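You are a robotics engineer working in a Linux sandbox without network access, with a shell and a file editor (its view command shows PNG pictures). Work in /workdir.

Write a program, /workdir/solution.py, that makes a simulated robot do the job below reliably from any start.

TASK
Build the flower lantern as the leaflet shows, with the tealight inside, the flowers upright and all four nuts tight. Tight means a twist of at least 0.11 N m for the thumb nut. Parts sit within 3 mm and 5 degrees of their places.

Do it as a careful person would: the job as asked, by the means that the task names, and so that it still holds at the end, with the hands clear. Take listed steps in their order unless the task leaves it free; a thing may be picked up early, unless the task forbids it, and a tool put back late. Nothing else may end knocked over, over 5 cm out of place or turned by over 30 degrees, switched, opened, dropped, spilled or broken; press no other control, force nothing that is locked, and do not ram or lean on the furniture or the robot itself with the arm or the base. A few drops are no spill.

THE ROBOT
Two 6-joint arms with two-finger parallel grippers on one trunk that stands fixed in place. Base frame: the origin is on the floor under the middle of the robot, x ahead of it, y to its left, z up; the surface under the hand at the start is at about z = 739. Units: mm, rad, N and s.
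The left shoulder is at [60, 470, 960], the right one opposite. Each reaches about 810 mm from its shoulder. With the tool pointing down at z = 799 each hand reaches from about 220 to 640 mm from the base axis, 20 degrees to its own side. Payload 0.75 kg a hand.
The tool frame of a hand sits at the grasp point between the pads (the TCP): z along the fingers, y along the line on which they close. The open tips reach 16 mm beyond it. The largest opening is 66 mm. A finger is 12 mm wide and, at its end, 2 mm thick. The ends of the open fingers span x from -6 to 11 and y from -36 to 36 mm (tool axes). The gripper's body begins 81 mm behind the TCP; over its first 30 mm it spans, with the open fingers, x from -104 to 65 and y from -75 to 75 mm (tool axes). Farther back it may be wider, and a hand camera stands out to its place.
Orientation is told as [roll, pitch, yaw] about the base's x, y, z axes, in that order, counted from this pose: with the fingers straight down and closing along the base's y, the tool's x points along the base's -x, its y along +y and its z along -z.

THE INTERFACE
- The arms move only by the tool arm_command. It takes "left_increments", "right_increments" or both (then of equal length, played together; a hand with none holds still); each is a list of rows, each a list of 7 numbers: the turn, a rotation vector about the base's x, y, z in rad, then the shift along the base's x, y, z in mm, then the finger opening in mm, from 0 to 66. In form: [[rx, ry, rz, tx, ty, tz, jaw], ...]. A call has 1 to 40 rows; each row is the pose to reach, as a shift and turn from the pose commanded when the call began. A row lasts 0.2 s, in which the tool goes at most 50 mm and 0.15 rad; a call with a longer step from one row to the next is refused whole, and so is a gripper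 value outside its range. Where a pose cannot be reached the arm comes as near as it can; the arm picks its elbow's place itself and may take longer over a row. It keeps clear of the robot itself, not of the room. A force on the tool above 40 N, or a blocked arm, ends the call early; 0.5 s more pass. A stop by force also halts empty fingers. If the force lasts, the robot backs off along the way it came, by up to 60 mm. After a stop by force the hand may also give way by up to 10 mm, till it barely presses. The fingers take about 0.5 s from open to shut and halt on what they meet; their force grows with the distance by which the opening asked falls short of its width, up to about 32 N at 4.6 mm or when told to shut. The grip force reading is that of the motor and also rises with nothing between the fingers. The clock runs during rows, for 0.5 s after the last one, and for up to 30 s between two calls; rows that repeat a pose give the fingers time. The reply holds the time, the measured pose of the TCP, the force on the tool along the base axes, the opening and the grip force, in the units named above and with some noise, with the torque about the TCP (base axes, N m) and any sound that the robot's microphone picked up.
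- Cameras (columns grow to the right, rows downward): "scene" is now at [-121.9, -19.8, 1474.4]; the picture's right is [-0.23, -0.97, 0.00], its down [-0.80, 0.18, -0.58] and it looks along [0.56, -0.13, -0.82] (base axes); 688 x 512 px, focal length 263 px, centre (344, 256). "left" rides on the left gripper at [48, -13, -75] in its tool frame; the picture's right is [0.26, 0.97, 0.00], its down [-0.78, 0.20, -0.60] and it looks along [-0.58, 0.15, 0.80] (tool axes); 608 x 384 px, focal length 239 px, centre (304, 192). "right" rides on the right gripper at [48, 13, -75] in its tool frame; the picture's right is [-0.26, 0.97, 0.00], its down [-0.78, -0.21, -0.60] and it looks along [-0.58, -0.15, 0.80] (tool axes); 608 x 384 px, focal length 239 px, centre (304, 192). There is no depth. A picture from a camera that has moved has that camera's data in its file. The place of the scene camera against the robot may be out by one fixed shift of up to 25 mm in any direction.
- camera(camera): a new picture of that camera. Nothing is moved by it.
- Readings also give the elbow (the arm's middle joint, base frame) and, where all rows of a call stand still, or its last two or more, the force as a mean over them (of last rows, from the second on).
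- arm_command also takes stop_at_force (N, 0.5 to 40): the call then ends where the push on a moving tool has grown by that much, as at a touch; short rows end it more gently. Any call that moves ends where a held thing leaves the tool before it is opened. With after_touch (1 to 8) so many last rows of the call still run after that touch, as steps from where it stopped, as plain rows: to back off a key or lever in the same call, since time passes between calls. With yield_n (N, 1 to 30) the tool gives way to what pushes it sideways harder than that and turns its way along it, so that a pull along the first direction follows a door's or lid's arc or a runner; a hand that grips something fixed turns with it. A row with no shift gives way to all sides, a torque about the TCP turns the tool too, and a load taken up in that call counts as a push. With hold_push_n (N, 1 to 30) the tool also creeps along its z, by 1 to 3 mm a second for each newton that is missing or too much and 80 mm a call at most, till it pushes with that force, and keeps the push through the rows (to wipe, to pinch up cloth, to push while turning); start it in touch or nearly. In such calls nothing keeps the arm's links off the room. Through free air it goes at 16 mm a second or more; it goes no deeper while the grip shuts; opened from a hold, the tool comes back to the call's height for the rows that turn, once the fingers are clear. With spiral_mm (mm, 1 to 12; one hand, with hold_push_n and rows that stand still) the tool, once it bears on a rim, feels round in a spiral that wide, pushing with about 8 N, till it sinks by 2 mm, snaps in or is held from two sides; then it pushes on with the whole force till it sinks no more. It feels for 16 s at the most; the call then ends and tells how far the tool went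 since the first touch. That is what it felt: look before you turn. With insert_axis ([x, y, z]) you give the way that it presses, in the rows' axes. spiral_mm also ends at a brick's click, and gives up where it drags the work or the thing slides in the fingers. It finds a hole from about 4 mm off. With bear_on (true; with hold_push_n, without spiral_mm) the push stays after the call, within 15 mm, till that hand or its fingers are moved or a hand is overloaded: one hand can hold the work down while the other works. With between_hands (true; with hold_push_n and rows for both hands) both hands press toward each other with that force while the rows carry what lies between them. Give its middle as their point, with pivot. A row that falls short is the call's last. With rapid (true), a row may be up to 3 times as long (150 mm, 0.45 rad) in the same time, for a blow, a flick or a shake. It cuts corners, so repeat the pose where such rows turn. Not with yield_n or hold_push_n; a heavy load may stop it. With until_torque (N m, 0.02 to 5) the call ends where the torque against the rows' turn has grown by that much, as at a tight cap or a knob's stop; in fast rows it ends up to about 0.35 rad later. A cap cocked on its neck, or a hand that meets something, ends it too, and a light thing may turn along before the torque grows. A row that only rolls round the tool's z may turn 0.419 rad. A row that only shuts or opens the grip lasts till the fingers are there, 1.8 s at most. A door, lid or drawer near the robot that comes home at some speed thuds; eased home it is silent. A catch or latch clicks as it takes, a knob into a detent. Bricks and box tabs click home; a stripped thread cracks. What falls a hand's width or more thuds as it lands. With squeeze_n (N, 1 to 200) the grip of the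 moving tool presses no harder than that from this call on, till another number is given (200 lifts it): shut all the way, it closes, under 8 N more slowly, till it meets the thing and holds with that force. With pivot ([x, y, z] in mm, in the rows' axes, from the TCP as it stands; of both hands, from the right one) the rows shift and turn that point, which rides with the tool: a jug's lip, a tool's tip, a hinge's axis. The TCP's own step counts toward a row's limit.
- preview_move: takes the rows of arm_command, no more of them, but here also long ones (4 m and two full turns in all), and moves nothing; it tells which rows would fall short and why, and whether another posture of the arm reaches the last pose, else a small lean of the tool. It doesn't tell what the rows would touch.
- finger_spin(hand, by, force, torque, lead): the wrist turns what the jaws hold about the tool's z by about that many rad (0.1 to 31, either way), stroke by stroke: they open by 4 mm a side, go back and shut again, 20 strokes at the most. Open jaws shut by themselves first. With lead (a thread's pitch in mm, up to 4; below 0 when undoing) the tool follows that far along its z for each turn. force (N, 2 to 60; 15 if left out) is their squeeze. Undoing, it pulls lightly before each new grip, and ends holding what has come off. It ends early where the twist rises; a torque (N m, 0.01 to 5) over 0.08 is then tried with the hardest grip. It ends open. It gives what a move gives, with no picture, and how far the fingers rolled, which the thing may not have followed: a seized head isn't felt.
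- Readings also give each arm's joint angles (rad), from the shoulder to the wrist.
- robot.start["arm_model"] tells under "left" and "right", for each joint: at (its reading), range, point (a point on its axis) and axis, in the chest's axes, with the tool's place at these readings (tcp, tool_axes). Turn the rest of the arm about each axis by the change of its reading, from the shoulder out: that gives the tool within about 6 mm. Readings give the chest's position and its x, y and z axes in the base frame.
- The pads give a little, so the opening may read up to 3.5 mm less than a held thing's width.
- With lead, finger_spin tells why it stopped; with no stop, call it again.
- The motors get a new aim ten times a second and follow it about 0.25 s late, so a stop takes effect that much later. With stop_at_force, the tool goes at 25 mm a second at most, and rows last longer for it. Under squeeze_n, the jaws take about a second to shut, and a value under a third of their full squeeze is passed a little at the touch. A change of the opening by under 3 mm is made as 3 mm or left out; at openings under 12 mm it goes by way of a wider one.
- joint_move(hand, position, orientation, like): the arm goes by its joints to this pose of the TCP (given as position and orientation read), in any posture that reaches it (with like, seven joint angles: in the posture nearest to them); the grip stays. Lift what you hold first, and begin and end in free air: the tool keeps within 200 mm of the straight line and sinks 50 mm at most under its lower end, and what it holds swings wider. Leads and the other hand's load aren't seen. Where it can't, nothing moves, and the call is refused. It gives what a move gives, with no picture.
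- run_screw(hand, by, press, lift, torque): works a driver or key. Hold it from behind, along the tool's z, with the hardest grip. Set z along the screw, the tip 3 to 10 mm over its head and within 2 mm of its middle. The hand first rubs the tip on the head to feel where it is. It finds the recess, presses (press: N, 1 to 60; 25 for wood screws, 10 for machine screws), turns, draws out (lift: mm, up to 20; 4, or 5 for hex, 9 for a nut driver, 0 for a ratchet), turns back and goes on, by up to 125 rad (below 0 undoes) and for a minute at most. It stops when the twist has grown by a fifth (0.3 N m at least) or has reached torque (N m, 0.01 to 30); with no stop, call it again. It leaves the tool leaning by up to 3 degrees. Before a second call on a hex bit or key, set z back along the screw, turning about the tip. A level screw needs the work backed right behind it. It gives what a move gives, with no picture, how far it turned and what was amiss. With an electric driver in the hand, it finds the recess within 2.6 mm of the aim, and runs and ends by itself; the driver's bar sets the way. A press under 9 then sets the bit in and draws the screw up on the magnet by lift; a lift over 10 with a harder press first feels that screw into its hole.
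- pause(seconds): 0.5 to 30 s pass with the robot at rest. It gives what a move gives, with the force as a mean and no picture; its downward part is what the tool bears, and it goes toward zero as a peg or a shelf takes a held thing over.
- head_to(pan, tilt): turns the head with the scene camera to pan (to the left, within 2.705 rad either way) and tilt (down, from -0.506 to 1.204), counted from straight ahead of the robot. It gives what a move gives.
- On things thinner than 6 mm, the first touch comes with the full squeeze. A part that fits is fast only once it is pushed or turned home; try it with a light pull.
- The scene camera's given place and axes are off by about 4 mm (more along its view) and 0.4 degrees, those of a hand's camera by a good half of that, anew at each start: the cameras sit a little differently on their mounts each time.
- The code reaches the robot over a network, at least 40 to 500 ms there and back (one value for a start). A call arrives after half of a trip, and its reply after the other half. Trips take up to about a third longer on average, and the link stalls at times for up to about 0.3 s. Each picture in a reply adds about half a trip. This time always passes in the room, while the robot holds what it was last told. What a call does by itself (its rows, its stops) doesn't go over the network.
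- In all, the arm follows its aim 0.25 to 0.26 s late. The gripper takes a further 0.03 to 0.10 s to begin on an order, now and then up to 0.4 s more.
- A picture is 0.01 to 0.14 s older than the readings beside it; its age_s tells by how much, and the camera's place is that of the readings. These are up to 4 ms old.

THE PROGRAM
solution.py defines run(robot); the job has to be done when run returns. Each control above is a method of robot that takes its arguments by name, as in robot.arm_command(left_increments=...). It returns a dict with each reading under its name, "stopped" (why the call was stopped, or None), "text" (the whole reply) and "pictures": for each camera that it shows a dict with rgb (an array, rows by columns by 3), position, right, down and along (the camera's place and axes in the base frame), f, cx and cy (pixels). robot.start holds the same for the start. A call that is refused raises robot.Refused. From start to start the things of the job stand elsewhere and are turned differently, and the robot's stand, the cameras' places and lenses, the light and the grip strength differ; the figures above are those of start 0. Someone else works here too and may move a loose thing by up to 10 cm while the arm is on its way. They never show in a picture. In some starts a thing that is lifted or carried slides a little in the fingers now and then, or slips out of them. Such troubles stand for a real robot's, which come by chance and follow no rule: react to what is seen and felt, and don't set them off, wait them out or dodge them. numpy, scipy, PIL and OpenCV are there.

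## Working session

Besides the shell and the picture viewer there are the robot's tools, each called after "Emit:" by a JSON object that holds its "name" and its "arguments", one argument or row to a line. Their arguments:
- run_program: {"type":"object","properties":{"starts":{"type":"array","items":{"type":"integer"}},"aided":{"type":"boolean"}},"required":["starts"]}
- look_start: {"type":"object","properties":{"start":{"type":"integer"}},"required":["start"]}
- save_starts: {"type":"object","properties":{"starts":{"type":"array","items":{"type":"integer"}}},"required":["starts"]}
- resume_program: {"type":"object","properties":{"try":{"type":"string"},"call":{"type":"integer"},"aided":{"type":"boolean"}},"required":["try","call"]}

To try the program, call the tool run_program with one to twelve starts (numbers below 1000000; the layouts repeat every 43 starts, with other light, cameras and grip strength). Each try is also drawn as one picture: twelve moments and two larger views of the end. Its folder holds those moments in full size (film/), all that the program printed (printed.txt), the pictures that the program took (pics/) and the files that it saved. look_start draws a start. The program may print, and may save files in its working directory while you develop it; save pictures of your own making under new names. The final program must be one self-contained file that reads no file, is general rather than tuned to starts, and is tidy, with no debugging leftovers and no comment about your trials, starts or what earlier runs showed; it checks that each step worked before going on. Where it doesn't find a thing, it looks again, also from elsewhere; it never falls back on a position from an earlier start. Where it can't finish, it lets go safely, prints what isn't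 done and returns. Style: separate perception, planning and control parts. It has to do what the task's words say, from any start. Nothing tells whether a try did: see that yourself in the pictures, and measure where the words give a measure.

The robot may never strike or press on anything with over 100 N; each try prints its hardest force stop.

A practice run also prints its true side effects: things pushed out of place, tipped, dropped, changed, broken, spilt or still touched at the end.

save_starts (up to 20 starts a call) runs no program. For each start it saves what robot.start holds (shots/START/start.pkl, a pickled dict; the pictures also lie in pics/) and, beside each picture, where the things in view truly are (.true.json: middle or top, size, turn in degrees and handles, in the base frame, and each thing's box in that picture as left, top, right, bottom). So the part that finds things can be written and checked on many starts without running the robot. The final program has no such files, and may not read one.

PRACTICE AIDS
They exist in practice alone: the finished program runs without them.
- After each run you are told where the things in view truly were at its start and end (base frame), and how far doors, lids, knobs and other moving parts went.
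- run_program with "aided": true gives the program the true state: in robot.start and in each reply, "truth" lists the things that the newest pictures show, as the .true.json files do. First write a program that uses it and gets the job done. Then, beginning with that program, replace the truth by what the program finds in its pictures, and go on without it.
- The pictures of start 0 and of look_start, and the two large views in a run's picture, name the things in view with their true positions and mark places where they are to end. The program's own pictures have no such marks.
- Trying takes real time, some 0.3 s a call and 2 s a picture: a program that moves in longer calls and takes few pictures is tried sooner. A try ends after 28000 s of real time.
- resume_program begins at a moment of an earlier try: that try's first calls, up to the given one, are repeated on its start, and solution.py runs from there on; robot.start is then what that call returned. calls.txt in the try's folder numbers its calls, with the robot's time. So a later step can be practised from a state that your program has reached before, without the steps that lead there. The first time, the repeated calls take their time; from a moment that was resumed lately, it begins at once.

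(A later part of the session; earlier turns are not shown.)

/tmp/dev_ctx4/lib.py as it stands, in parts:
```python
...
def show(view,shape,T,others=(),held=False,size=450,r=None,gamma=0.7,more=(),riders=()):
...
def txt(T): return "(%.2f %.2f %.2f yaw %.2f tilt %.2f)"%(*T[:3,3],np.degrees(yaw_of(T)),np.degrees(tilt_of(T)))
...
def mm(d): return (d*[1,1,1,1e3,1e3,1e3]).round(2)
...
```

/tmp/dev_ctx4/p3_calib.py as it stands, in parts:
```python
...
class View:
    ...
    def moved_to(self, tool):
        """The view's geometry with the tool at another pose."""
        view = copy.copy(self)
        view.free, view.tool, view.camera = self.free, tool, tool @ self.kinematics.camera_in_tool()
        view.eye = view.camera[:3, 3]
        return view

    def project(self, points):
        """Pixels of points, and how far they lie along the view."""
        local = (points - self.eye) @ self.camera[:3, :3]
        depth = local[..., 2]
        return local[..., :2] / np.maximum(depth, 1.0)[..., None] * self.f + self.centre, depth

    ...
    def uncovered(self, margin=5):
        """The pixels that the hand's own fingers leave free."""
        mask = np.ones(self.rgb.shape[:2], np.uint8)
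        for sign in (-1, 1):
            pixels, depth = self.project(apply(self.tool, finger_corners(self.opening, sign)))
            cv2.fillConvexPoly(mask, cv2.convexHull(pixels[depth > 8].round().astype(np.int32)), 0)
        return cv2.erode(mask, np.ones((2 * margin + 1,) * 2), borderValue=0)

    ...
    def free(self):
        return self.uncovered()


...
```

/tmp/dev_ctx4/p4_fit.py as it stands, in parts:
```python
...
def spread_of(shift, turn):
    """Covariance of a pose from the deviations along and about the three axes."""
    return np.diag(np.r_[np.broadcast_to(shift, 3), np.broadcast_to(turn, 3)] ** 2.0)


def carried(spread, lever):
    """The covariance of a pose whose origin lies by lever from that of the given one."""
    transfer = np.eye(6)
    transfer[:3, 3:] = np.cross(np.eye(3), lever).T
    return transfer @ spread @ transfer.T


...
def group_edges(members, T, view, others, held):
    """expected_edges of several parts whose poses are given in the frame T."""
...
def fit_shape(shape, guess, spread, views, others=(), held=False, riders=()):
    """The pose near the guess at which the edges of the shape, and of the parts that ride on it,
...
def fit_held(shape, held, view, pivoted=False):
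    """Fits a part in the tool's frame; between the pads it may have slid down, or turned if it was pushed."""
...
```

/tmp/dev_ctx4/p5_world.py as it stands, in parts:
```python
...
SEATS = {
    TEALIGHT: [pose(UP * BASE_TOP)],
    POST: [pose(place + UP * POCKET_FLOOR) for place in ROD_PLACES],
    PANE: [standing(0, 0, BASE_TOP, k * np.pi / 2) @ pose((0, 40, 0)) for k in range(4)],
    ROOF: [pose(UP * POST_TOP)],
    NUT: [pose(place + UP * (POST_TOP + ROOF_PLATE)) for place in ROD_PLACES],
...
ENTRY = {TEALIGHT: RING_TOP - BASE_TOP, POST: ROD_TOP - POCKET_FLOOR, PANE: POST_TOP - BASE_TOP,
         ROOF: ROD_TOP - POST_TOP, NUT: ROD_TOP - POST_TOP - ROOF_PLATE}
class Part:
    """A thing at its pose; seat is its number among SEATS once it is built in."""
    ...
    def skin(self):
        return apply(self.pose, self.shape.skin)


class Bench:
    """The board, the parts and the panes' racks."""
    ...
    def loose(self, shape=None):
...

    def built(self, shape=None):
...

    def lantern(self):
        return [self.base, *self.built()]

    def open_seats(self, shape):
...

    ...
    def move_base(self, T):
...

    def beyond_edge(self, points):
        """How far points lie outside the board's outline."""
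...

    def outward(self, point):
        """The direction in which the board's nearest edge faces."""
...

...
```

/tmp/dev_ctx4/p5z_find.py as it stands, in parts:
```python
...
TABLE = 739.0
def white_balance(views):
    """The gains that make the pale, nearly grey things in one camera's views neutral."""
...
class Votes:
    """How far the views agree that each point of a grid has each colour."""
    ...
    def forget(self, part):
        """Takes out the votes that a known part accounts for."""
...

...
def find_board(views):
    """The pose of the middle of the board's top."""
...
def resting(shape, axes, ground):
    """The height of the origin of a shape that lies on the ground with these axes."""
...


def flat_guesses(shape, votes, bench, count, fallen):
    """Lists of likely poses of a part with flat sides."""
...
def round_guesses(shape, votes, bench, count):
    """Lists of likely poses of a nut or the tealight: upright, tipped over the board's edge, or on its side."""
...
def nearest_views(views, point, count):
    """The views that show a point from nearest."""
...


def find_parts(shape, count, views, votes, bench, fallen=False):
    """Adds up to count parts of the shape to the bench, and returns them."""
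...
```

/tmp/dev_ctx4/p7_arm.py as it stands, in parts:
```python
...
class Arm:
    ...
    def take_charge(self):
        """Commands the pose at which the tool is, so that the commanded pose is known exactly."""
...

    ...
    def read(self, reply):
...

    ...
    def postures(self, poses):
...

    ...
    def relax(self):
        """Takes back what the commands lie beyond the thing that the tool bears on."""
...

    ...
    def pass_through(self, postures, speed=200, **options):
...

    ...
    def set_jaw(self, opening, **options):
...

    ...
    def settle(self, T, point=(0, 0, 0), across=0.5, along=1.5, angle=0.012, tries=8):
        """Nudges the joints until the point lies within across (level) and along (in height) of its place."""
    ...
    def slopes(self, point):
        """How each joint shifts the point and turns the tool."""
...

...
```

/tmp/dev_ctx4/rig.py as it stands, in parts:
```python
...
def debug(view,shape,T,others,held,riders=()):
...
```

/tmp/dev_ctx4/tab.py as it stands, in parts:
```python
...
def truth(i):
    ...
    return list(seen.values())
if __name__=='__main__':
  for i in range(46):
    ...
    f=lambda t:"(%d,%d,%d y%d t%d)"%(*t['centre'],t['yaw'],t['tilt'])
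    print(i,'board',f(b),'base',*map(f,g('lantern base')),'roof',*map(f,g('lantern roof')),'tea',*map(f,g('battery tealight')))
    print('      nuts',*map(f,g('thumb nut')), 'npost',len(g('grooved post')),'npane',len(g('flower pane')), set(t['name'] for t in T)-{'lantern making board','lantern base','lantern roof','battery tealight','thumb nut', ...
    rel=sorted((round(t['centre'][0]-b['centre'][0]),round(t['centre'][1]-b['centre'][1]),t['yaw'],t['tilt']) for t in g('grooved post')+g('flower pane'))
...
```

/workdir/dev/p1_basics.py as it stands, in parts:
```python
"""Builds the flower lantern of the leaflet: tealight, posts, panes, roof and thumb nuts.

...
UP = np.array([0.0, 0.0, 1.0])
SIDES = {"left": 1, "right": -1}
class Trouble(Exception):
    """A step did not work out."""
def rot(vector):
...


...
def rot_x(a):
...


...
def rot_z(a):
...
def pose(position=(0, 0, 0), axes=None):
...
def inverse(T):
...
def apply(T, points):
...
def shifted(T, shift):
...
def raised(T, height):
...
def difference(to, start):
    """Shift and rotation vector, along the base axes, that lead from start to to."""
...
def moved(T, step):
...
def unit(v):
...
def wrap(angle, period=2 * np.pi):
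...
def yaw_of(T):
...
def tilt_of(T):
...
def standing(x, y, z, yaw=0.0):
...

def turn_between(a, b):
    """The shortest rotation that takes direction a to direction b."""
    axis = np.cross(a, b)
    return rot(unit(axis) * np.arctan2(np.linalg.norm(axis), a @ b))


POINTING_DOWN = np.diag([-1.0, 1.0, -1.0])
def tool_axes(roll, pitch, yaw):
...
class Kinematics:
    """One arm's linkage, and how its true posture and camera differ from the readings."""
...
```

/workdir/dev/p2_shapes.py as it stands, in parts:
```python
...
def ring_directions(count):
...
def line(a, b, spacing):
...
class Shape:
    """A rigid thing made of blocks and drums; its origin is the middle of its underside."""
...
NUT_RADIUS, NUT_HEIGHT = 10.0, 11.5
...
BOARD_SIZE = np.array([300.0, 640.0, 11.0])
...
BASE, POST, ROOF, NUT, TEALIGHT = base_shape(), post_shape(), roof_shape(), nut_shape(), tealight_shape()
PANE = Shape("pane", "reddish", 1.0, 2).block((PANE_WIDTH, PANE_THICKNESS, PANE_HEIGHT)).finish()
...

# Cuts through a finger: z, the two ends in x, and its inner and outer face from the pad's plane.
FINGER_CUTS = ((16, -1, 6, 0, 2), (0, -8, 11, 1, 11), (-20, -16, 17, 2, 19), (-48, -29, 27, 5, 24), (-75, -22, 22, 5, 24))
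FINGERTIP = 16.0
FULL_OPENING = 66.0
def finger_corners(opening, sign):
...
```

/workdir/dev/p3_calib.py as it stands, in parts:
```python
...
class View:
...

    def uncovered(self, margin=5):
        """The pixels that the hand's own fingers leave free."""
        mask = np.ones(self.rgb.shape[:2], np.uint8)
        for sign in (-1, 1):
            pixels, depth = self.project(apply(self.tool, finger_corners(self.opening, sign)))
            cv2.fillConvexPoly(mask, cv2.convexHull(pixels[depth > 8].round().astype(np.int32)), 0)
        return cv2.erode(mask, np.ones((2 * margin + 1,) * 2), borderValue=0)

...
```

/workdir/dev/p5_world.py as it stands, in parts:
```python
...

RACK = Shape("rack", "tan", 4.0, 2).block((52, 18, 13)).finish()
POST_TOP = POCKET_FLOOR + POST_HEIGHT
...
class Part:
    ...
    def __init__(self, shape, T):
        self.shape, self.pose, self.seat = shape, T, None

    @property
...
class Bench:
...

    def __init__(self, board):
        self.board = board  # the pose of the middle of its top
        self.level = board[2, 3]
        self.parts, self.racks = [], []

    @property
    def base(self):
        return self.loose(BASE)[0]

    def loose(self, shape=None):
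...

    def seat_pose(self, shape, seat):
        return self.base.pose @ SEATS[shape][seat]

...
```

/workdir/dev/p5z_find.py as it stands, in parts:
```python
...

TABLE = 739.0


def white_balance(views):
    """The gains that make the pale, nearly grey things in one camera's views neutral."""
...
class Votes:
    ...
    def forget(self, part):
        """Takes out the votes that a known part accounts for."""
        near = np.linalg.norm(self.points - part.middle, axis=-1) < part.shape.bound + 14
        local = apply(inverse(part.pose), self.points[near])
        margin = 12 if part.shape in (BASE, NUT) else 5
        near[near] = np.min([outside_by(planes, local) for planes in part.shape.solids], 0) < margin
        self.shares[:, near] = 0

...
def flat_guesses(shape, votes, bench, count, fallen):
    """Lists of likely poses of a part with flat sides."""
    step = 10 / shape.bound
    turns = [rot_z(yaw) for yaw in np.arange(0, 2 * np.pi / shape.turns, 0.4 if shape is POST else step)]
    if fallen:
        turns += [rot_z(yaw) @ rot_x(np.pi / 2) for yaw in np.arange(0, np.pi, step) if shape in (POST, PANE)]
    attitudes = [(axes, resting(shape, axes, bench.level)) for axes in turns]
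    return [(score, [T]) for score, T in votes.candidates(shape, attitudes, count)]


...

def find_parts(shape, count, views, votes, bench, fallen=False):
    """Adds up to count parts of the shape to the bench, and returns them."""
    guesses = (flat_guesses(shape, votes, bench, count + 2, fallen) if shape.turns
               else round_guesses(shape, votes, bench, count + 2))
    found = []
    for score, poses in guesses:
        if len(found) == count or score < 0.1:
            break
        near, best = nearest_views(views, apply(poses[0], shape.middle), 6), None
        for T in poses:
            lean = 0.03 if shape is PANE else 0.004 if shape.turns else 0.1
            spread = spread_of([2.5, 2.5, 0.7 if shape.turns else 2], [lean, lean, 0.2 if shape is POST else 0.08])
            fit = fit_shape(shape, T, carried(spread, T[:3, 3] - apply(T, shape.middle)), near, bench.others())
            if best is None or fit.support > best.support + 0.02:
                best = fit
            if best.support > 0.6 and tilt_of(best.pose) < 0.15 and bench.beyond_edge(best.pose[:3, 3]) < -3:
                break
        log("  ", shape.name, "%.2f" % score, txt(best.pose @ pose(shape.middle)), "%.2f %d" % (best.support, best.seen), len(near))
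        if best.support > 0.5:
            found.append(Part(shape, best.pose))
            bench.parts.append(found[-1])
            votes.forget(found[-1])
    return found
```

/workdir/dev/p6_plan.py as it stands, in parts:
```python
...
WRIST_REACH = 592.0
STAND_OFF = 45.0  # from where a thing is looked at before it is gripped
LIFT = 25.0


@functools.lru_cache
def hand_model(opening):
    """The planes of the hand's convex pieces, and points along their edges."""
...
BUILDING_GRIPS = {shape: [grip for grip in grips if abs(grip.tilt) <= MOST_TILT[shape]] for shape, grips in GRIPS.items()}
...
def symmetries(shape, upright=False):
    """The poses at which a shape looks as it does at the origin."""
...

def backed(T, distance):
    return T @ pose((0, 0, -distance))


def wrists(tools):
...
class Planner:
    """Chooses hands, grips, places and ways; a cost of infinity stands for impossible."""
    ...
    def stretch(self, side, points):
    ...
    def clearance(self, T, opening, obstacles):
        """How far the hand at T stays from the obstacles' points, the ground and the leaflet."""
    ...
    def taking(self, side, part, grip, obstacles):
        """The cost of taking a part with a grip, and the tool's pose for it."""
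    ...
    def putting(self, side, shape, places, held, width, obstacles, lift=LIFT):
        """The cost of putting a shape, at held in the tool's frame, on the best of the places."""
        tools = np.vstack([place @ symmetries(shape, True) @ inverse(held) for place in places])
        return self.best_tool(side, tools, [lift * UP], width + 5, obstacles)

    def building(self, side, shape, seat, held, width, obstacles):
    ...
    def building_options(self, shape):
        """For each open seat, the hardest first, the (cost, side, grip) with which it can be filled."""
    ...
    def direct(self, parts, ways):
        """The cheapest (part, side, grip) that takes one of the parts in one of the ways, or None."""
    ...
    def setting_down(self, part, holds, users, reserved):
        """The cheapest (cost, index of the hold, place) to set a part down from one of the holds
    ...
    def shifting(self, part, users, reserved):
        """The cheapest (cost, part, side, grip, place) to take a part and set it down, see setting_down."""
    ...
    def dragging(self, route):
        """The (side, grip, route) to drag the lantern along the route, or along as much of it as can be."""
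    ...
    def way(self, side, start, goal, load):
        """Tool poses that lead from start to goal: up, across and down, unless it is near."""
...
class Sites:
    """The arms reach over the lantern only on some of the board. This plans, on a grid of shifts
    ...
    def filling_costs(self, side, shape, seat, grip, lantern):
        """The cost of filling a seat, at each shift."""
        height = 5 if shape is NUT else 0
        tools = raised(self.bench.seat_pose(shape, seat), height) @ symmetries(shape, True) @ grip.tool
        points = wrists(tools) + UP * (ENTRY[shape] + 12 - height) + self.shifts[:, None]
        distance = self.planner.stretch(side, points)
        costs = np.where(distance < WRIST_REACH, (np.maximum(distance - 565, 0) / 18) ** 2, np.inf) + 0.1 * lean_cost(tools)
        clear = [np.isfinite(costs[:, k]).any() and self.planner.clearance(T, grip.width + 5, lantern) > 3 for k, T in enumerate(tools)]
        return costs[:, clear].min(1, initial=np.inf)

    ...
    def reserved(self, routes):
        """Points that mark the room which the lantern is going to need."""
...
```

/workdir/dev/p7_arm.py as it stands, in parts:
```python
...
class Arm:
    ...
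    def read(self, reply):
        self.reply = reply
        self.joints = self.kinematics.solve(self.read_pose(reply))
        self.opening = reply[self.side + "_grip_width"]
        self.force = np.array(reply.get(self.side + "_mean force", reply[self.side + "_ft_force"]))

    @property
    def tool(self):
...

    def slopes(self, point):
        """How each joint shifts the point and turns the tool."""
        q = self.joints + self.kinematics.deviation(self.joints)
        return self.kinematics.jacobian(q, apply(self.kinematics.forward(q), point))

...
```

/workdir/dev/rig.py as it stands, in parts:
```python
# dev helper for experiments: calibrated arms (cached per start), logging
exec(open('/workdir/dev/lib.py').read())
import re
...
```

```bash
cd /workdir; python3 - <<'E'
def sub(f,a,b):
    s=open(f).read(); assert a in s,(f,a); open(f,'w').write(s.replace(a,b))
# ---- arm
s=open('dev/p7_arm.py').read(); s=s[:s.index('\n    def slopes(self, point):')]; open('dev/p7_arm.py','w').write(s)
sub('dev/p7_arm.py','''        self.force = np.array(reply.get(self.side + "_mean force", reply[self.side + "_ft_force"]))
''','''        self.force = np.array(reply.get(self.side + "_mean force", reply[self.side + "_ft_force"]))
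        self.twist = reply[self.side + "_torque"][2]
''')
# ---- planner: opening on release
sub('dev/p6_plan.py','[lift * UP], width + 5, obstacles)','[lift * UP], width + RELEASE, obstacles)')
sub('dev/p6_plan.py','clearance(T, grip.width + 5, lantern)','clearance(T, grip.width + RELEASE, lantern)')
sub('dev/p6_plan.py','LIFT = 25.0\n','LIFT = 25.0\nRELEASE = 10.0   # by how much the fingers open to let go\n')
# ---- geometry
sub('dev/p1_basics.py','''def turn_between(a, b):''','''def levelled(T):
    return standing(*T[:3, 3], yaw_of(T))


def turn_between(a, b):''')
# ---- world
sub('dev/p5_world.py','''        self.shape, self.pose, self.seat = shape, T, None
''','''        self.shape, self.pose, self.seat, self.tight = shape, T, None, False
''')
sub('dev/p5_world.py','''    def __init__(self, board):
        self.board = board  # the pose of the middle of its top
        self.level = board[2, 3]
        self.parts, self.racks = [], []

    @property
    def base(self):
        return self.loose(BASE)[0]
''','''    def __init__(self):
        self.board = pose((450, 0, TABLE + BOARD_SIZE[2]))  # the middle of its top, until it is found
        self.base = Part(BASE, self.board)
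        self.parts, self.racks = [self.base], []

    @property
    def level(self):
        return self.board[2, 3]
''')
sub('dev/p5_world.py','''RACK = Shape(''','''TABLE = 739.0
RACK = Shape(''')
sub('dev/p5_world.py','''    def seat_pose(self, shape, seat):''','''    def missing(self, shape):
        return len(SEATS[shape]) - sum(part.shape is shape for part in self.parts)

    def due(self):
        """The shape that is to be built in next, or None."""
        return next((shape for shape in SEATS if self.open_seats(shape)), None)

    def riders(self):
        """The parts that are built in, with their poses in the base's frame."""
        return [Part(part.shape, inverse(self.base.pose) @ part.pose) for part in self.built()]

    def seat_pose(self, shape, seat):''')
sub('dev/p5z_find.py','TABLE = 739.0\n\n\n','')
sub('dev/p5z_find.py','''        near = np.linalg.norm(self.points - part.middle, axis=-1) < part.shape.bound + 14
        local = apply(inverse(part.pose), self.points[near])
        margin = 12 if part.shape in (BASE, NUT) else 5
''','''        near = np.linalg.norm(self.points - part.middle, axis=-1) < part.shape.bound + 14
        local = apply(inverse(part.pose), self.points[near]) * [1, 1, part.shape is not BASE]
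        margin = 12 if part.shape is NUT else 8 if part.shape is BASE else 5
''')
sub('dev/p5z_find.py','''    attitudes = [(axes, resting(shape, axes, bench.level)) for axes in turns]
''','''    grounds = [bench.level, bench.level - BOARD_SIZE[2]][:1 + fallen]
    attitudes = [(axes, resting(shape, axes, ground)) for axes in turns for ground in grounds]
''')
s=open('dev/p5z_find.py').read(); s=s[:s.index('def find_parts(')]
s+='''def find_parts(shape, views, votes, bench, fallen):
    """Adds to the bench the missing parts of a shape that the views show."""
    count = bench.missing(shape) + 3
    for score, poses in flat_guesses(shape, votes, bench, count, fallen) if shape.turns else round_guesses(shape, votes, bench, count):
        if not bench.missing(shape) or score < 0.1:
            break
        near, best = nearest_views(views, apply(poses[0], shape.middle), 6), None
        for T in poses:
            lean = 0.03 if shape is PANE else 0.004 if shape.turns and tilt_of(T) < 0.1 else 0.1
            spread = spread_of([2.5, 2.5, 0.7 if shape.turns else 2], [lean, lean, 0.2 if shape is POST else 0.08])
            fit = fit_shape(shape, T, carried(spread, T[:3, 3] - apply(T, shape.middle)), near, bench.others())
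            if best is None or fit.support > best.support + 0.02:
                best = fit
            if best.support > 0.6 and tilt_of(best.pose) < 0.15 and bench.beyond_edge(best.pose[:3, 3]) < -3:
                break
        part = Part(shape, best.pose)
        log("  ", shape.name, "%.2f" % score, txt(best.pose @ pose(shape.middle)), "%.2f %d" % (best.support, best.seen), len(near))
        if best.support > 0.5 and all(np.linalg.norm(part.middle - other.middle) > 10 for other in bench.loose(shape)):
            bench.parts.append(part)
            votes.forget(part)


def find_lantern(views, votes, bench):
    """Finds the base, with what is built on it, where it was or else anywhere."""
    last, best = bench.base.pose, Fit(None, None)
    guesses = [T @ turn for _, (T,) in flat_guesses(BASE, votes, bench, 2, False)
               for turn in sorted(symmetries(BASE), key=lambda turn: abs(wrap(yaw_of(T @ turn) - yaw_of(last))))]
    for T in (levelled(last), *guesses):
        near = nearest_views(views, apply(T, BASE.middle), 6)
        fit = fit_shape(BASE, T, spread_of([4, 4, 0.7], [0.003, 0.003, 0.08]), near, riders=bench.riders())
        log("   lantern", txt(fit.pose), "%.2f %d" % (fit.support, fit.seen))
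        if fit.support > best.support + 0.02:
            best = fit
        if best.support > 0.65:
            break
    if best.support < 0.5:
        raise Trouble("the lantern's base was not found")
    bench.move_base(best.pose)


def look_at_seat(shape, seat, views, bench, others):
    """The part that the views show at or just over a seat, or None. Its seat is set if it sits there."""
    best, lean = Fit(None, None), 0.04 if shape is TEALIGHT else 0.01
    for height in (0, 5):
        guess = raised(bench.seat_pose(shape, seat), height)
        fit = fit_shape(shape, guess, spread_of([0.7, 0.7, 2], [lean, lean, 0.1 if shape is POST else 0.01]), views, others)
        if fit.support > best.support + 0.05:
            best = fit
    if best.support < 0.45:
        return None
    part, off = Part(shape, best.pose), difference(best.pose, bench.seat_pose(shape, seat))
    log("   at seat", shape.name, seat, mm(off), "%.2f %d" % (best.support, best.seen))
    if shape is NUT and off[2] < ENTRY[NUT] - 1.5 or off[2] < 2.5 and tilt_of(best.pose) < 0.08:
        part.seat, part.pose = seat, raised(bench.seat_pose(shape, seat), off[2] * (shape is NUT))
    return part


def take_stock(views, bench, in_hands, first):
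    """Finds anew where the lantern and all the loose parts are."""
    middle = bench.board[:3, 3]
    votes = Votes(views, middle - [200, 420, 9], middle + [240, 420, 90], 4.0)
    bench.parts = [*bench.lantern(), *in_hands]
    find_lantern(views, votes, bench)
    votes.forget(bench.base)
    for shape in (ROOF, POST, PANE, NUT, TEALIGHT):
        if bench.missing(shape):
            find_parts(shape, views, votes, bench, fallen=not first)
    shape = bench.due()
    for seat in bench.open_seats(shape) if shape else ():
        if bench.missing(shape):
            near = nearest_views(views, bench.seat_pose(shape, seat)[:3, 3], 6)
            bench.parts += filter(None, [look_at_seat(shape, seat, near, bench, bench.others())])
    for pane in bench.loose(PANE) if first else ():
        if all(np.linalg.norm(pane.middle - rack.middle) > 50 for rack in bench.racks):
            bench.racks.append(Part(RACK, standing(*pane.pose[:2, 3], bench.level, yaw_of(pane.pose))))
'''
open('dev/p5z_find.py','w').write(s)
# symmetries belongs with the shapes
s=open('dev/p6_plan.py').read(); i=s.index('@functools.lru_cache\ndef symmetries'); j=s.index('def backed(')
sym=s[i:j]; open('dev/p6_plan.py','w').write(s[:i]+s[j:])
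sub('dev/p2_shapes.py','# Cuts through a finger','\n'+sym+'# Cuts through a finger')
sub('dev/p3_calib.py','''    def uncovered(self, margin=5):
        """The pixels that the hand's own fingers leave free."""
        mask = np.ones(self.rgb.shape[:2], np.uint8)
        for sign in (-1, 1):
            pixels, depth = self.project(apply(self.tool, finger_corners(self.opening, sign)))
''','''    def uncovered(self, *loads, margin=5):
        """The pixels that the hand's own fingers and loads, points in its frame, leave free."""
        mask = np.ones(self.rgb.shape[:2], np.uint8)
        for points in (finger_corners(self.opening, -1), finger_corners(self.opening, 1), *loads):
            pixels, depth = self.project(apply(self.tool, points))
''')
E
cat > dev/p8_skills.py <<'E'


# ======================================================================================
# Control: the hands' skills
# ======================================================================================

PARKED = {side: pose((260, 440 * sign, 1000), POINTING_DOWN) for side, sign in SIDES.items()}
# From where the left hand surveys the bench (x, y, z, roll, pitch, yaw); the right one mirrors it.
SURVEY = ((240, 370, 1000, 0.1, 0.3, 0.2), (330, 330, 1000, 0, 0.2, -0.2), (430, 340, 980, 0.1, -0.1, 0.6),
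          (530, 300, 965, 0, -0.35, -0.3), (510, 210, 975, 0.15, -0.3, 0.5), (520, 150, 965, -0.35, -0.4, -0.9),
          (430, 130, 990, -0.35, -0.1, -1.6), (400, 200, 950, 0.05, 0.15, -2.3), (290, 130, 1020, -0.25, 0.1, -1.2),
          (250, 130, 980, -0.1, 0.15, -0.3), (350, 150, 950, 0.2, -0.2, 0.5), (450, 140, 950, -0.15, -0.25, 0.0),
          (400, 300, 1010, 0, 0.1, 2.0))
# The aim is off by these shifts in turn, where a part doesn't go in at once.
SEARCH = np.vstack([np.zeros((2, 3)), 1.0 * ring_directions(4), 2.0 * ring_directions(6)])
STROKE = 2.7          # the wrist rolls from minus to plus this angle
NUT_OPENING = 27.0
TIGHT = 0.16          # the twist, in N m, to which the nuts are tightened


class Hand:
    """An arm that takes, carries and puts the bench's parts."""

    def __init__(self, arm, planner):
        self.arm, self.side, self.planner, self.bench = arm, arm.side, planner, planner.bench
        self.part = self.grip = self.held = None  # what it holds, how, and at which pose in the tool's frame
        self.goal = None                          # the pose, in the base's frame, at which that is to sit
        self.view = None

    # ---- moving and looking

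    def load(self):
        return np.zeros((0, 3)) if self.part is None else apply(self.held, self.part.shape.skin[::7])

    def aloft(self, T):
        return self.planner.aloft(self.side, T, self.load())

    def travel(self, T):
        self.arm.pass_through(self.arm.postures(self.planner.way(self.side, self.arm.tool, T, self.load())))
        self.carry()

    def park(self):
        if np.linalg.norm(difference(self.arm.tool, PARKED[self.side])[:3]) > 40:
            self.travel(self.aloft(PARKED[self.side]))

    def carry(self):
        if self.part is not None:
            self.part.pose = self.arm.tool @ self.held

    def look(self):
        self.carry()
        self.view = self.arm.look()
        return self.view

    def survey(self, variant):
        """Views of this hand's half of the bench; each variant looks from somewhat elsewhere."""
        sign, views = SIDES[self.side], []
        if self.part is None:
            self.arm.jaw = FULL_OPENING
        for x, y, z, roll, pitch, yaw in SURVEY:
            place = np.array([x, y * sign, z]) + min(variant, 1) * rot_z(2.4 * variant) @ (35, 0, 0)
            self.travel(self.aloft(pose(place, tool_axes(roll * sign, pitch, yaw * sign + 0.3 * np.sin(variant)))))
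            views.append(self.look())
            if self.part is not None:
                self.view.free = self.view.uncovered(self.load())
        self.park()
        return views

    def locate(self, part, views, shift=3.0):
        """Corrects the pose of a part that stands on the bench."""
        bench = self.bench
        flat = tilt_of(part.pose) < 0.1 and part.shape is not PANE and bench.beyond_edge(part.pose[:3, 3]) < -2
        lean = 0.003 if flat else 0.03 if part.shape.turns else 0.08
        spread = spread_of([shift, shift, 0.5 if flat else 1.2], [lean, lean, shift / max(part.shape.radius, 40)])
        group, riders = (bench.lantern(), bench.riders()) if part is bench.base else ([part], [])
        fit = fit_shape(part.shape, levelled(part.pose) if flat else part.pose, spread, views, bench.others(*group), riders=riders)
        log("   locate", part.shape.name, txt(fit.pose), mm(difference(fit.pose, part.pose)), "%.2f %d" % (fit.support, fit.seen))
        debug(views[-1], part.shape, fit.pose, bench.others(*group), False, riders, fit.support)
        if fit.seen < 60:
            return
        if fit.support < 0.5:
            raise Trouble(f"the {part.shape.name} is not where it was")
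        if part is bench.base:
            bench.move_base(fit.pose)
        part.pose = fit.pose

    def squared(self, held):
        """A pose in the tool's frame without what the pads don't allow."""
        axes, shape = held[:3, :3], self.part.shape
        point = apply(held, self.grip.point) * [1, 0, 1]
        axes = turn_between(axes[:, 2], unit(axes[:, 2] * [1, 0, 1])) @ axes
        if shape in (POST, PANE):
            axes = axes @ rot_z(-wrap(np.arctan2(axes[1, 0], axes[1, 1]), np.pi))
        return pose(point, axes) @ pose(-self.grip.point)

    def feel_held(self, pivoted=False):
        """Looks how the held part lies between the pads."""
        fit = fit_held(self.part.shape, self.squared(self.held), self.look(), pivoted)
        log("   held", mm(difference(fit.pose, self.held)), "%.2f %d" % (fit.support, fit.seen))
        debug(self.view, self.part.shape, fit.pose, (), True, (), fit.support)
        if fit.support < 0.35:
            raise Trouble(f"the {self.part.shape.name} isn't seen between the fingers")
        self.held = fit.pose
        self.carry()

    # ---- taking and putting

    def holds(self, width):
        return -3.8 < self.arm.opening - width < 1.5 and self.arm.opening > 1.2

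    def grasp(self, part, grip, tool):
        """Looks at the part from near and shuts the fingers on it; returns where the tool was to be for that."""
        arm, in_part = self.arm, inverse(part.pose) @ tool
        arm.jaw = grip.opening
        self.travel(backed(tool, STAND_OFF))
        self.locate(part, [self.look()])
        tool = part.pose @ in_part
        arm.line(backed(tool, 22))
        arm.line(backed(tool, 5), 60)
        arm.settle(tool, across=1.0, along=1.0, angle=0.02, tries=4)
        log("   at grip", mm(arm.miss(tool, (0, 0, 0))))
        arm.set_jaw(0)
        log("   width", arm.opening)
        if not self.holds(grip.width):
            raise Trouble(f"the grip missed the {part.shape.name}")
        return tool

    def take(self, part, grip):
        arm = self.arm
        tool = self.grasp(part, grip, self.planner.taking(self.side, part, grip, self.planner.obstacles(part))[1])
        self.part, self.grip = part, grip
        self.held = self.squared(inverse(arm.tool) @ tool @ grip.held)
        into = np.kron(np.eye(2), arm.tool[:3, :3].T)
        spread = into @ spread_of([1.5, 1.5, 0.5], [0.005, 0.005, 0.02]) @ into.T
        fit = fit_shape(part.shape, self.held, spread, [self.look()], self.bench.others(part), held=True)
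        log("   gripped", mm(difference(fit.pose, self.held)), "%.2f %d" % (fit.support, fit.seen))
        self.held = fit.pose
        arm.line(raised(arm.tool, LIFT), 60)
        self.feel_held()

    def press(self, T, depth):
        """Goes down to depth below T, or bears on what is in the way; returns how far above T the tool then is."""
        self.arm.line(raised(T, -depth), 20, bearing=True)
        self.carry()
        return self.arm.tool[2, 3] - T[2, 3]

    def let_go(self):
        self.arm.relax()
        self.carry()
        self.arm.set_jaw(self.arm.opening + 1 + RELEASE)
        self.part = None
        self.arm.line(raised(self.arm.tool, STAND_OFF), 60)

    def put(self, places):
        """Stands the held part on the best of the places."""
        part = self.part
        tool = self.planner.putting(self.side, part.shape, places, self.held, self.grip.width, self.planner.obstacles(part))[1]
        if tool is None:
            raise Trouble(f"the {part.shape.name} can't be put down as it is held")
        place = tool @ self.held
        self.travel(raised(tool, LIFT + 5))
        self.feel_held()
        self.arm.line(raised(place @ inverse(self.held), 8), 60)
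        left = self.press(place @ inverse(self.held), 4)
        log("   put", "%.1f" % left, self.arm.force)
        if left > 3:
            raise Trouble(f"something is in the way of the {part.shape.name}")
        self.let_go()
        part.pose = standing(*part.pose[:2, 3], self.bench.level, yaw_of(part.pose))
        self.locate(part, [self.look()], 2.0)

    def drag(self, grip, route):
        """Slides the lantern over the board, by each of the route's shifts in turn."""
        arm, bench = self.arm, self.bench
        tool = self.grasp(bench.base, grip, bench.base.pose @ grip.tool)
        start, level = arm.tool, bench.base.pose[2, 3]
        for shift in route[1:]:
            arm.line(raised(shifted(start, shift), -1), 60)
            T = arm.tool @ inverse(start) @ tool @ grip.held
            bench.move_base(standing(*T[:2, 3], level, yaw_of(T)))
            log("   drag", mm(arm.miss(shifted(start, shift), (0, 0, 0))), arm.force, arm.opening)
        self.press(shifted(start, route[-1]), 4)
        self.let_go()
        self.locate(bench.base, [self.look()], 5.0)

    def withdraw(self):
        """Gets clear after some trouble, with the part only if that is still held."""
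        arm = self.arm
        arm.relax()
        if self.part is not None and not self.holds(self.grip.width):
            self.part = None
        if self.part is None and arm.jaw == 0:
            arm.set_jaw(arm.opening + 1 + RELEASE)
        arm.line(self.aloft(arm.tool), 60)
        self.park()

    # ---- building

    def aim(self, height):
        """The tool's pose with the held part at a height over its seat."""
        base = self.bench.base.pose
        return pose(apply(base, self.goal[:3, 3] + UP * height), rot_z(yaw_of(base)) @ self.goal[:3, :3]) @ inverse(self.held)

    def viewpoint(self, near):
        """A pose level with near from which the camera shows the lantern well."""
        group, best = self.bench.lantern(), (-np.inf, near)
        for shift in np.vstack([np.zeros(3), *(radius * ring_directions(8) for radius in (45, 90, 135))]):
            T = shifted(near, shift)
            if 800 - 3 * np.linalg.norm(shift) > best[0] and self.planner.stretch(self.side, wrists(T)) < WRIST_REACH:
                others = [*self.bench.others(*group, self.part), Part(self.part.shape, T @ self.held)]
                length = np.minimum(group_edges(group, np.eye(4), self.view.moved_to(T), others, False)[4], 3).sum()
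                best = max(best, (min(length, 800) - 3 * np.linalg.norm(shift), T), key=lambda pair: pair[0])
        return best[1]

    def bring(self, seat):
        """Brings the held part near a seat and finds how the two lie."""
        bench, shape = self.bench, self.part.shape
        if shape is NUT:
            self.held = pose(self.held[:3, 3], self.grip.held[:3, :3])
        tool = self.planner.building(self.side, shape, seat, self.held, self.grip.width, self.planner.obstacles(self.part))[1]
        if tool is None:
            raise Trouble(f"the {shape.name} can't be built in as it is held")
        axes = (inverse(bench.base.pose) @ tool @ self.held)[:3, :3]
        self.goal = pose(SEATS[shape][seat][:3, 3], axes)
        if shape is NUT:
            self.goal[:3, :3] = rot_z(self.arm.postures([tool])[0][5] + STROKE) @ axes
        self.travel(self.viewpoint(self.aloft(self.aim(ENTRY[shape] + 12))))
        self.feel_held()
        self.locate(bench.base, [self.view], 4.0)
        self.travel(self.aim(ENTRY[shape] + 16))

    def hover(self, offset, pivoted):
        """Sets the held part just over what guides it to its seat; returns the tool's pose at the touch."""
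        arm, entry = self.arm, ENTRY[self.part.shape]
        arm.line(self.aim(entry + 7), 20)
        self.feel_held(pivoted)
        self.locate(self.bench.base, [self.view], 1.5)
        if self.part.shape is NUT:
            self.held = pose(self.held[:3, 3], self.grip.held[:3, :3])
        over = shifted(self.aim(entry + 3), offset)
        arm.line(over, 20)
        arm.settle(over, self.held[:3, 3], across=0.7, tries=4)
        log("   above", mm(arm.miss(over, self.held[:3, 3])), arm.force)
        return raised(over, -3)

    def enter(self):
        """Sets the held part into what guides it to its seat."""
        for k, offset in enumerate(SEARCH):
            left = self.press(self.hover(offset, k > 0), 7)
            log("   in %.1f" % left, self.arm.force)
            if left < -3.5 and (self.arm.force[2] < 9 or self.part.shape is TEALIGHT):
                return
            self.arm.line(self.aim(ENTRY[self.part.shape] + 14), 30)
        raise Trouble(f"the {self.part.shape.name} doesn't go in")

    def lower(self):
        """Leads the held part down to its seat."""
        arm, shape = self.arm, self.part.shape
        if ENTRY[shape] > 30:
            for height in (ENTRY[shape] - 25, ENTRY[shape] - 50, 16):
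                arm.line(self.aim(height), 40, bearing=True)
                log("   down", mm(arm.miss(self.aim(height), self.held[:3, 3])), arm.force)
            self.feel_held()
        for depth in (5, 7, 9):
            left = self.press(self.aim(0), depth)
            log("   seat %.1f" % left, arm.force)
            arm.relax()
            self.feel_held()
            height = (inverse(self.bench.base.pose) @ self.part.pose)[2, 3] - self.goal[2, 3]
            log("   height %.1f" % height)
            if height < 2.0:
                return
            arm.line(raised(arm.tool, 6), 30)
        raise Trouble(f"the {shape.name} doesn't go down to its seat")

    def build(self, seat):
        """Builds in the held part."""
        part, bench = self.part, self.bench
        self.bring(seat)
        if part.shape is NUT:
            return self.screw_on(seat)
        self.enter()
        self.lower()
        self.let_go()
        part.seat, part.pose = seat, bench.seat_pose(part.shape, seat)
        self.locate(bench.base, [self.look()], 2.0)
        seen = look_at_seat(part.shape, seat, [self.view], bench, bench.others(part))
        if seen is None or seen.seat is None:
            part.seat = None
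            raise Trouble(f"the {part.shape.name} doesn't sit in its place")

    # ---- the nuts

    def screw_on(self, seat):
        """Starts the held nut on its rod, and tightens it."""
        arm, nut = self.arm, self.part
        for offset in SEARCH:
            left = self.press(self.hover(offset, False), 7)
            log("   on rod %.1f" % left, arm.force)
            arm.roll(STROKE - arm.joints[5])
            arm.relax()
            self.feel_held()
            height = nut.pose[2, 3] - self.bench.seat_pose(NUT, seat)[2, 3]
            log("   height %.1f" % height)
            if height < ENTRY[NUT] - 2.2:
                self.part, nut.seat, nut.pose = None, seat, raised(self.bench.seat_pose(NUT, seat), height)
                return self.tighten(nut)
            arm.roll(-STROKE - arm.joints[5])
            arm.line(self.aim(ENTRY[NUT] + 14), 30)
        raise Trouble("the nut doesn't go on its rod")

    def over_nut(self, nut, axes):
        """The tool's pose to turn a nut, with the fingertips clear of the roof."""
        plate = self.bench.seat_pose(NUT, nut.seat)[2, 3]
        return pose([*nut.pose[:2, 3], max(plate + 3.5, nut.pose[2, 3] + 2) + FINGERTIP], axes)

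    def return_to(self, nut):
        """Brings the open fingers round a nut that is on its rod."""
        grip = BUILDING_GRIPS[NUT][0]
        tool = self.planner.building(self.side, NUT, nut.seat, grip.held, grip.width, self.planner.obstacles(nut))[1]
        axes = rot_z(self.arm.postures([tool])[0][5] - STROKE) @ tool[:3, :3]
        self.arm.jaw = NUT_OPENING + 4
        self.travel(raised(self.over_nut(nut, axes), 25))
        self.locate(self.bench.base, [self.look()])
        self.arm.line(raised(self.over_nut(nut, axes), 14), 30)
        self.arm.settle(raised(self.over_nut(nut, axes), 10), across=1.0, tries=4)
        self.arm.line(raised(self.over_nut(nut, axes), 2), 30)

    def regrip(self, nut):
        """Opens, rolls back and shuts on the nut again; returns its gap over the roof."""
        arm, bench = self.arm, self.bench
        arm.jaw = NUT_OPENING
        arm.roll(0)
        views = [self.look()]
        arm.roll(-STROKE - arm.joints[5])
        fit = fit_shape(NUT, nut.pose, spread_of([1.5, 1.5, 1], [0.002, 0.002, 1e-4]), [*views, self.look()], bench.others(nut))
        gap = fit.pose[2, 3] - bench.seat_pose(NUT, nut.seat)[2, 3]
        log("   nut gap %.2f" % gap, mm(difference(fit.pose, nut.pose))[:3], "%.2f" % fit.support, apply(inverse(arm.tool), fit.pose[:3, 3]))
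        debug(self.view, NUT, fit.pose, (), False, (), fit.support)
        if fit.support < 0.4:
            raise Trouble("the nut isn't seen on its rod")
        bench.move_base(shifted(bench.base.pose, (fit.pose - nut.pose)[:3, 3] * [1, 1, 0]))
        nut.pose = levelled(fit.pose)
        tool = self.over_nut(nut, rot_z(yaw_of(arm.tool @ pose(axes=POINTING_DOWN))) @ POINTING_DOWN)
        miss = arm.miss(tool, (0, 0, 12))
        if np.hypot(*miss[:2]) > 1.5 or abs(miss[2]) > 1.3 or np.hypot(*miss[3:5]) > 0.02:
            arm.settle(tool, (0, 0, 12), across=0.9, along=1.0, tries=5)
            log("   settled", mm(miss), mm(arm.miss(tool, (0, 0, 12))))
        arm.jaw = 0
        arm.roll(0)
        if not self.holds(2 * NUT_RADIUS):
            raise Trouble("the grip missed the nut")
        return gap

    def stroke(self, gap):
        """Turns the gripped nut as far as the wrist goes, slowly if it is nearly down; tells whether it resists."""
        arm = self.arm
        pace, reach = (0.4, 2 * STROKE) if gap > 2.0 else (0.08, 1.1)
        while arm.joints[5] < STROKE - 0.2:
            stopped = arm.roll(min(reach, STROKE - arm.joints[5]), pace, until_torque=0.12)
            log("   rolled q6 %.2f" % arm.joints[5], arm.twist, arm.force, arm.opening, stopped, truth_note())
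            if stopped or arm.twist > 0.13:
                return True
        return False

    def tighten(self, nut):
        """Screws down a nut round which the fingers are."""
        arm = self.arm
        for _ in range(14):
            resists = self.stroke(self.regrip(nut))
            if resists:
                for _ in range(4):
                    stopped = arm.roll(0.06, 0.03)
                    log("   more q6 %.2f" % arm.joints[5], arm.twist, arm.force, stopped, truth_note())
                nut.tight = True
                break
            nut.pose = raised(nut.pose, -0.7)
        self.let_go()
        self.locate(self.bench.base, [self.look()], 8.0)
        if not nut.tight:
            raise Trouble("the nut doesn't get tight")
E
cat > dev/p9_task.py <<'E'


# ======================================================================================
# The job
# ======================================================================================

MOST_STEPS, MOST_TROUBLES = 90, 12


class Builder:
    """Does, step by step, what the state of the bench calls for."""

    def __init__(self, robot):
        arms = {side: Arm(robot, side) for side in SIDES}
        self.bench = Bench()
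        self.planner = Planner(self.bench, {side: arm.kinematics for side, arm in arms.items()})
        self.hands = {side: Hand(arm, self.planner) for side, arm in arms.items()}
        self.surveys = 0
        self.early_views = []  # kept until the arms are calibrated
        self.calibrated = self.started = False

    def hand(self, side):
        """The hand of that side, with the other one out of its way."""
        for hand in self.hands.values():
            if hand.side != side:
                hand.park()
        return self.hands[side]

    def calibrate(self, views):
        """Finds the cameras' colour casts, the arms' errors and the board, by which the frame is levelled."""
        for side, hand in self.hands.items():
            own = [view for view in views if view.side == side]
            hand.arm.balance = white_balance(own)
            for view in own:
                view.balance = hand.arm.balance
        calibrate(views, [view.free for view in views])
        board = find_board(views)
        self.bench.board = levelled(board)
        for hand in self.hands.values():
            hand.arm.kinematics.stand = self.bench.board @ inverse(board)
        for view in views:
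            view.locate()
        self.calibrated = True

    def look_round(self):
        """Surveys the bench with both hands, and again from elsewhere while a part is missing."""
        for hand in self.hands.values():
            hand.withdraw()
        views = []
        for _ in range(2):
            views += [view for side in SIDES for view in self.hand(side).survey(self.surveys)]
            self.surveys += 1
            if not self.calibrated:
                self.early_views += views
                self.calibrate(self.early_views)
                self.early_views = []
            take_stock(views, self.bench, [hand.part for hand in self.hands.values() if hand.part], not self.started)
            if not any(self.bench.missing(shape) for shape in SEATS):
                break

    def users(self, part):
        """The (side, grip) that might build in a part."""
        return list(itertools.product(SIDES, BUILDING_GRIPS[part.shape][::2]))

    def shift(self, plans):
        cost, part, side, grip, place = min(plans, key=lambda plan: plan[0])
        if place is None:
            raise Trouble(f"no way was found to move the {part.shape.name}")
        log("SHIFT", part.shape.name, txt(part.pose), "->", txt(place), side, "%.0f" % np.degrees(grip.tilt), "%.1f" % cost)
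        self.hand(side).take(part, grip)
        self.hands[side].put([place])

    def set_down(self, hand):
        """Stands what a hand holds on a free place, a pane in a rack."""
        part, bench = hand.part, self.bench
        if part.shape is PANE:
            places = [rack.pose for rack in bench.racks if all(np.linalg.norm(pane.middle - rack.middle) > 50 for pane in bench.loose(PANE))]
        else:
            places = [self.planner.setting_down(part, [(0, hand.side, hand.held, hand.grip.width)], self.users(part), np.zeros((0, 3)))[2]]
        if not places or places[0] is None:
            raise Trouble(f"no place was found for the {part.shape.name}")
        self.hand(hand.side).put(places)

    def go_on_with(self, hand):
        """Builds in, or else sets down, what a hand holds after some trouble."""
        shape, obstacles = hand.part.shape, self.planner.obstacles(hand.part)
        if shape is self.bench.due() and hand.grip in BUILDING_GRIPS[shape] and (shape is PANE or not hand.part.retried):
            hand.part.retried = True
            for seat in self.bench.open_seats(shape):
                if self.planner.building(hand.side, shape, seat, hand.held, hand.grip.width, obstacles)[0] < np.inf:
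                    return self.hand(hand.side).build(seat)
        self.set_down(hand)

    def retighten(self, nut):
        grip, obstacles = BUILDING_GRIPS[NUT][0], self.planner.obstacles(nut)
        cost, side = min((self.planner.building(side, NUT, nut.seat, grip.held, grip.width, obstacles)[0], side) for side in SIDES)
        if cost == np.inf:
            raise Trouble("a nut on its rod is out of reach")
        self.hand(side).return_to(nut)
        self.hands[side].tighten(nut)

    def move_lantern(self, sites, routes):
        """Clears the lantern's route of one part or, if it is clear, drags the lantern."""
        blockers = sites.blockers(routes[0])
        if blockers:
            return self.shift([self.planner.shifting(part, self.users(part), sites.reserved(routes)) for part in blockers])
        side, grip, route = self.planner.dragging(sites.shifts[routes[0]])
        log("DRAG", txt(self.bench.base.pose), route[-1], len(route), "of", len(routes[0]), side, grip.point, "%.0f" % np.degrees(grip.tilt))
        self.hand(side).drag(grip, route)

    def step(self):
        bench, planner, shape = self.bench, self.planner, self.bench.due()
        for hand in self.hands.values():
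            if hand.part is not None:
                return self.go_on_with(hand)
        for nut in bench.built(NUT):
            if not nut.tight:
                return self.retighten(nut)
        if not bench.loose(shape):
            raise Trouble(f"no {shape.name} was found")
        self.started = True
        sites = Sites(planner)
        routes = sites.routes()
        if len(routes[0]) > 1:
            return self.move_lantern(sites, routes)
        options = planner.building_options(shape)
        for seat, ways in options.items():
            plan = planner.direct(bench.loose(shape), ways)
            if plan is not None:
                part, side, grip = plan
                log("BUILD", shape.name, txt(part.pose), "seat", seat, side, "%.0f" % np.degrees(grip.tilt))
                self.hand(side).take(part, grip)
                return self.hands[side].build(seat)
        users = [way[1:] for way in next(iter(options.values()))[:6]]
        if not users or shape is PANE:
            raise Trouble(f"no way was found to build in the {shape.name}")
        self.shift([planner.shifting(part, users, sites.reserved(routes)) for part in bench.loose(shape)])

    def undone(self):
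        left = [f"{len(self.bench.open_seats(shape))} x {shape.name} not built in" for shape in SEATS if self.bench.open_seats(shape)]
        return left + ["a nut not tight" for nut in self.bench.built(NUT) if not nut.tight]

    def work(self, setbacks):
        """Builds until all is done or there has been too much trouble, that is, one of the setbacks."""
        troubles, unsure = 0, True
        for hand in self.hands.values():
            hand.arm.take_charge()
        for _ in range(MOST_STEPS):
            if not self.undone() or troubles > MOST_TROUBLES:
                break
            try:
                self.look_round() if unsure else self.step()
                unsure = False
            except setbacks as trouble:
                print(f"Trouble: {trouble}.")
                log_trouble()
                troubles, unsure = troubles + 1, True

    def finish(self, setbacks):
        """Sets down whatever is still held and takes the hands away."""
        for hand in self.hands.values():
            try:
                hand.withdraw()
                if hand.part is not None:
                    self.set_down(hand)
                    hand.park()
            except setbacks as trouble:
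                print(f"Trouble: {trouble}.")


def run(robot):
    builder, setbacks = Builder(robot), (Trouble, robot.Refused)
    builder.work(setbacks)
    builder.finish(setbacks)
    print("Not done: " + ", ".join(builder.undone()) + "." if builder.undone() else "The lantern is built.")
E
sed -i 's/self.shape, self.pose, self.seat, self.tight = shape, T, None, False/self.shape, self.pose, self.seat = shape, T, None\n        self.tight = self.retried = False/' dev/p5_world.py
cat > dev/plansim.py <<'E'
# offline: planning on true layouts with teleporting hands
exec(open('/workdir/dev/lib.py').read())
from tab import truth
NAMES={'lantern base':BASE,'battery tealight':TEALIGHT,'lantern roof':ROOF,'grooved post':POST,'flower pane':PANE,'thumb nut':NUT}
VERB='-v' in sys.argv
def log(*a):
    if VERB: print('   ',*a)
rng=np.random.default_rng(0)
class FakeArm:
    def __init__(s,r,side): s.side=side; s.kinematics=Kinematics((60,470*SIDES[side],960),np.eye(4))
Arm=FakeArm
class Hand:
    def __init__(s,arm,planner): s.side=arm.side; s.planner=planner; s.bench=planner.bench; s.part=None
    def park(s): pass
    def take(s,part,grip):
        t=s.planner.taking(s.side,part,grip,s.planner.obstacles(part))[1]; assert t is not None
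        s.part,s.grip,s.held=part,grip,grip.held; s.tilt=np.degrees(np.arccos(-t[2,2]))
    def put(s,places): s.part.pose=shifted(places[0],np.r_[rng.normal(size=2)*1.5,0]); ACT.append(s.side[0]+':'+s.part.shape.name[:3]+'(%.0f,%.0f)'%(s.tilt,np.degrees(s.grip.tilt))); s.part=None
    def build(s,seat):
        p=s.part; p.seat=seat; p.pose=s.bench.seat_pose(p.shape,seat); p.tight=True; s.part=None
        ACT.append(p.shape.name[0].upper() if p.shape is not PANE else 'F')
        s.bench.move_base(moved(s.bench.base.pose,rng.normal(size=6)*np.array([1,1,0,0,0,0.01])*(3 if p.shape is NUT else 1)))
    def drag(s,grip,route):
        s.bench.move_base(moved(shifted(s.bench.base.pose,route[-1]),rng.normal(size=6)*[2,2,0,0,0,0.03])); ACT.append('%s:DRAG(%d,%d)'%(s.side[0],*s.bench.base.pose[:2,3]))
def layout(n):
    T=truth(n); B=Builder(None); bench=B.bench
    b=[t for t in T if 'board' in t['name']]
    c=b[0]['centre'] if b else [min(t['centre'][0] for t in T if 'post' in t['name'])-25,max(t['centre'][1] for t in T if 'post' in t['name'])-275]
    bench.board=standing(c[0],c[1],750.4)
    for t in T:
        sh=NAMES.get(t['name'])
        if sh is None: continue
        R=rot_z(np.radians(t['yaw'])); tl=np.radians(t['tilt'])
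        if not sh.turns and 0.1<tl<3: R=rot(tl*np.cross(UP,bench.outward(np.array(t['centre'])))) if tl<1.4 else R@rot_x(tl)
        P=pose(t['centre']-R@sh.middle,R)
        if sh.turns: P[2,3]=750.4
        if sh is BASE: bench.base.pose=P
        else: bench.parts.append(Part(sh,P))
        if sh is PANE: bench.racks.append(Part(RACK,P))
    if bench.missing(NUT): bench.parts.append(Part(NUT,standing(c[0]+100,c[1]-30,750.4) if n!=3 else standing(504,-323,750.4)))
    return B
if __name__=='__main__':
  for n in [int(a) for a in sys.argv[1:] if a.isdigit()] or range(43):
    B=layout(n); ACT=[]; t=time.time(); err=''; p0=B.bench.base.pose[:2,3].copy()
    try:
        for k in range(45):
            if not B.undone(): break
            B.step()
    except Trouble as e: err='!!!! '+str(e)
    print(n,'(%d,%d) (%d,%d)'%(*B.bench.board[:2,3],*p0),' '.join(ACT).replace('P P P P','PPPP').replace('F F F F','FFFF'),err,'UNDONE' if B.undone() else '','%.0fs'%(time.time()-t),flush=True)
E
export OMP_NUM_THREADS=1 OPENBLAS_NUM_THREADS=1; python3 dev/plansim.py -v 4 2>&1 | tail -50 | cut -c1-180
```

```text
    sites 1021.4 [(565, -43), (445, 57), (445, -143), (445, -143), (445, -143)]
4 (525,-20) (565,-43)  !!!! no way was found to build in the tealight UNDONE 1s
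```

```bash
cd /workdir; export OMP_NUM_THREADS=1 OPENBLAS_NUM_THREADS=1; cat > /tmp/c.py <<'E'
__name__='x'; exec(open('/workdir/dev/plansim.py').read())
B=layout(4); b=B.bench; P=B.planner; b.base.pose=standing(400,0,750.4)
for sh in SEATS:
    earlier=list(SEATS)[:list(SEATS).index(sh)]
    L=np.vstack([b.base.skin,*(apply(b.base.pose@s,o.skin) for o in earlier for s in SEATS[o])])
    for g in BUILDING_GRIPS[sh][::(4 if sh is ROOF else 1)]:
        tools=raised(b.seat_pose(sh,0),5*(sh is NUT))@symmetries(sh,True)@g.tool
        print(sh.name,'%.0f'%np.degrees(g.tilt),np.array([P.clearance(T,g.width+10,L) for T in tools]).round(1)[:12])
E
python3 /tmp/c.py
```

```text
tealight -5 [ 2.  -2.3 -1.1  0.1 -1.2 -2.3  2.  -2.3 -1.2  0.1 -1.1 -2.3]
tealight 0 [ 2.  -1.3 -1.  -1.  -1.  -1.3  2.  -1.3 -1.  -1.  -1.  -1.3]
tealight 5 [ 2.  -5.2 -5.6 -5.8 -5.7 -4.7  2.  -4.7 -5.7 -5.8 -5.6 -5.2]
post -30 [12.  11.7 12.  11.7]
post -20 [11.9 11.6 11.9 11.6]
post -10 [11.6 11.4 11.6 11.4]
post -5 [11.5 11.2 11.5 11.2]
post 0 [11.5 11.2 11.5 11.2]
post 5 [11.4 11.2 11.4 11.2]
post 10 [11.3 11.2 11.3 11.2]
post 15 [11.3 11.2 11.3 11.2]
post 20 [11.5 11.2 11.5 11.2]
post 25 [11.6 11.5 11.6 11.5]
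post 30 [10.6 10.7 11.8 11.5]
pane -30 [0.6 0.6]
pane -20 [5.1 5.1]
pane -10 [10.3 10.3]
pane -5 [12.7 12.7]
pane 0 [14.9 14.9]
pane 5 [15.3 15.3]
pane 10 [13.1 13.1]
pane 15 [10.7 10.7]
pane 20 [8.2 8.2]
pane 25 [5.6 5.6]
pane 30 [3. 3.]
roof 0 [20.3 20.3 20.3 20.3]
roof 5 [19.7 19.7 19.7 19.7]
roof 10 [18.9 18.9 18.9 18.9]
roof 15 [18.7 18.7 18.7 18.7]
roof 20 [18. 18. 18. 18.]
roof 25 [17.6 17.6 17.6 17.6]
roof 30 [17.6 17.6 17.6 17.6]
nut 0 [7.2 7.2 7.2 7.2 7.2 7.2 7.2 6.1 7.2 7.2 7.2 7.2]
```

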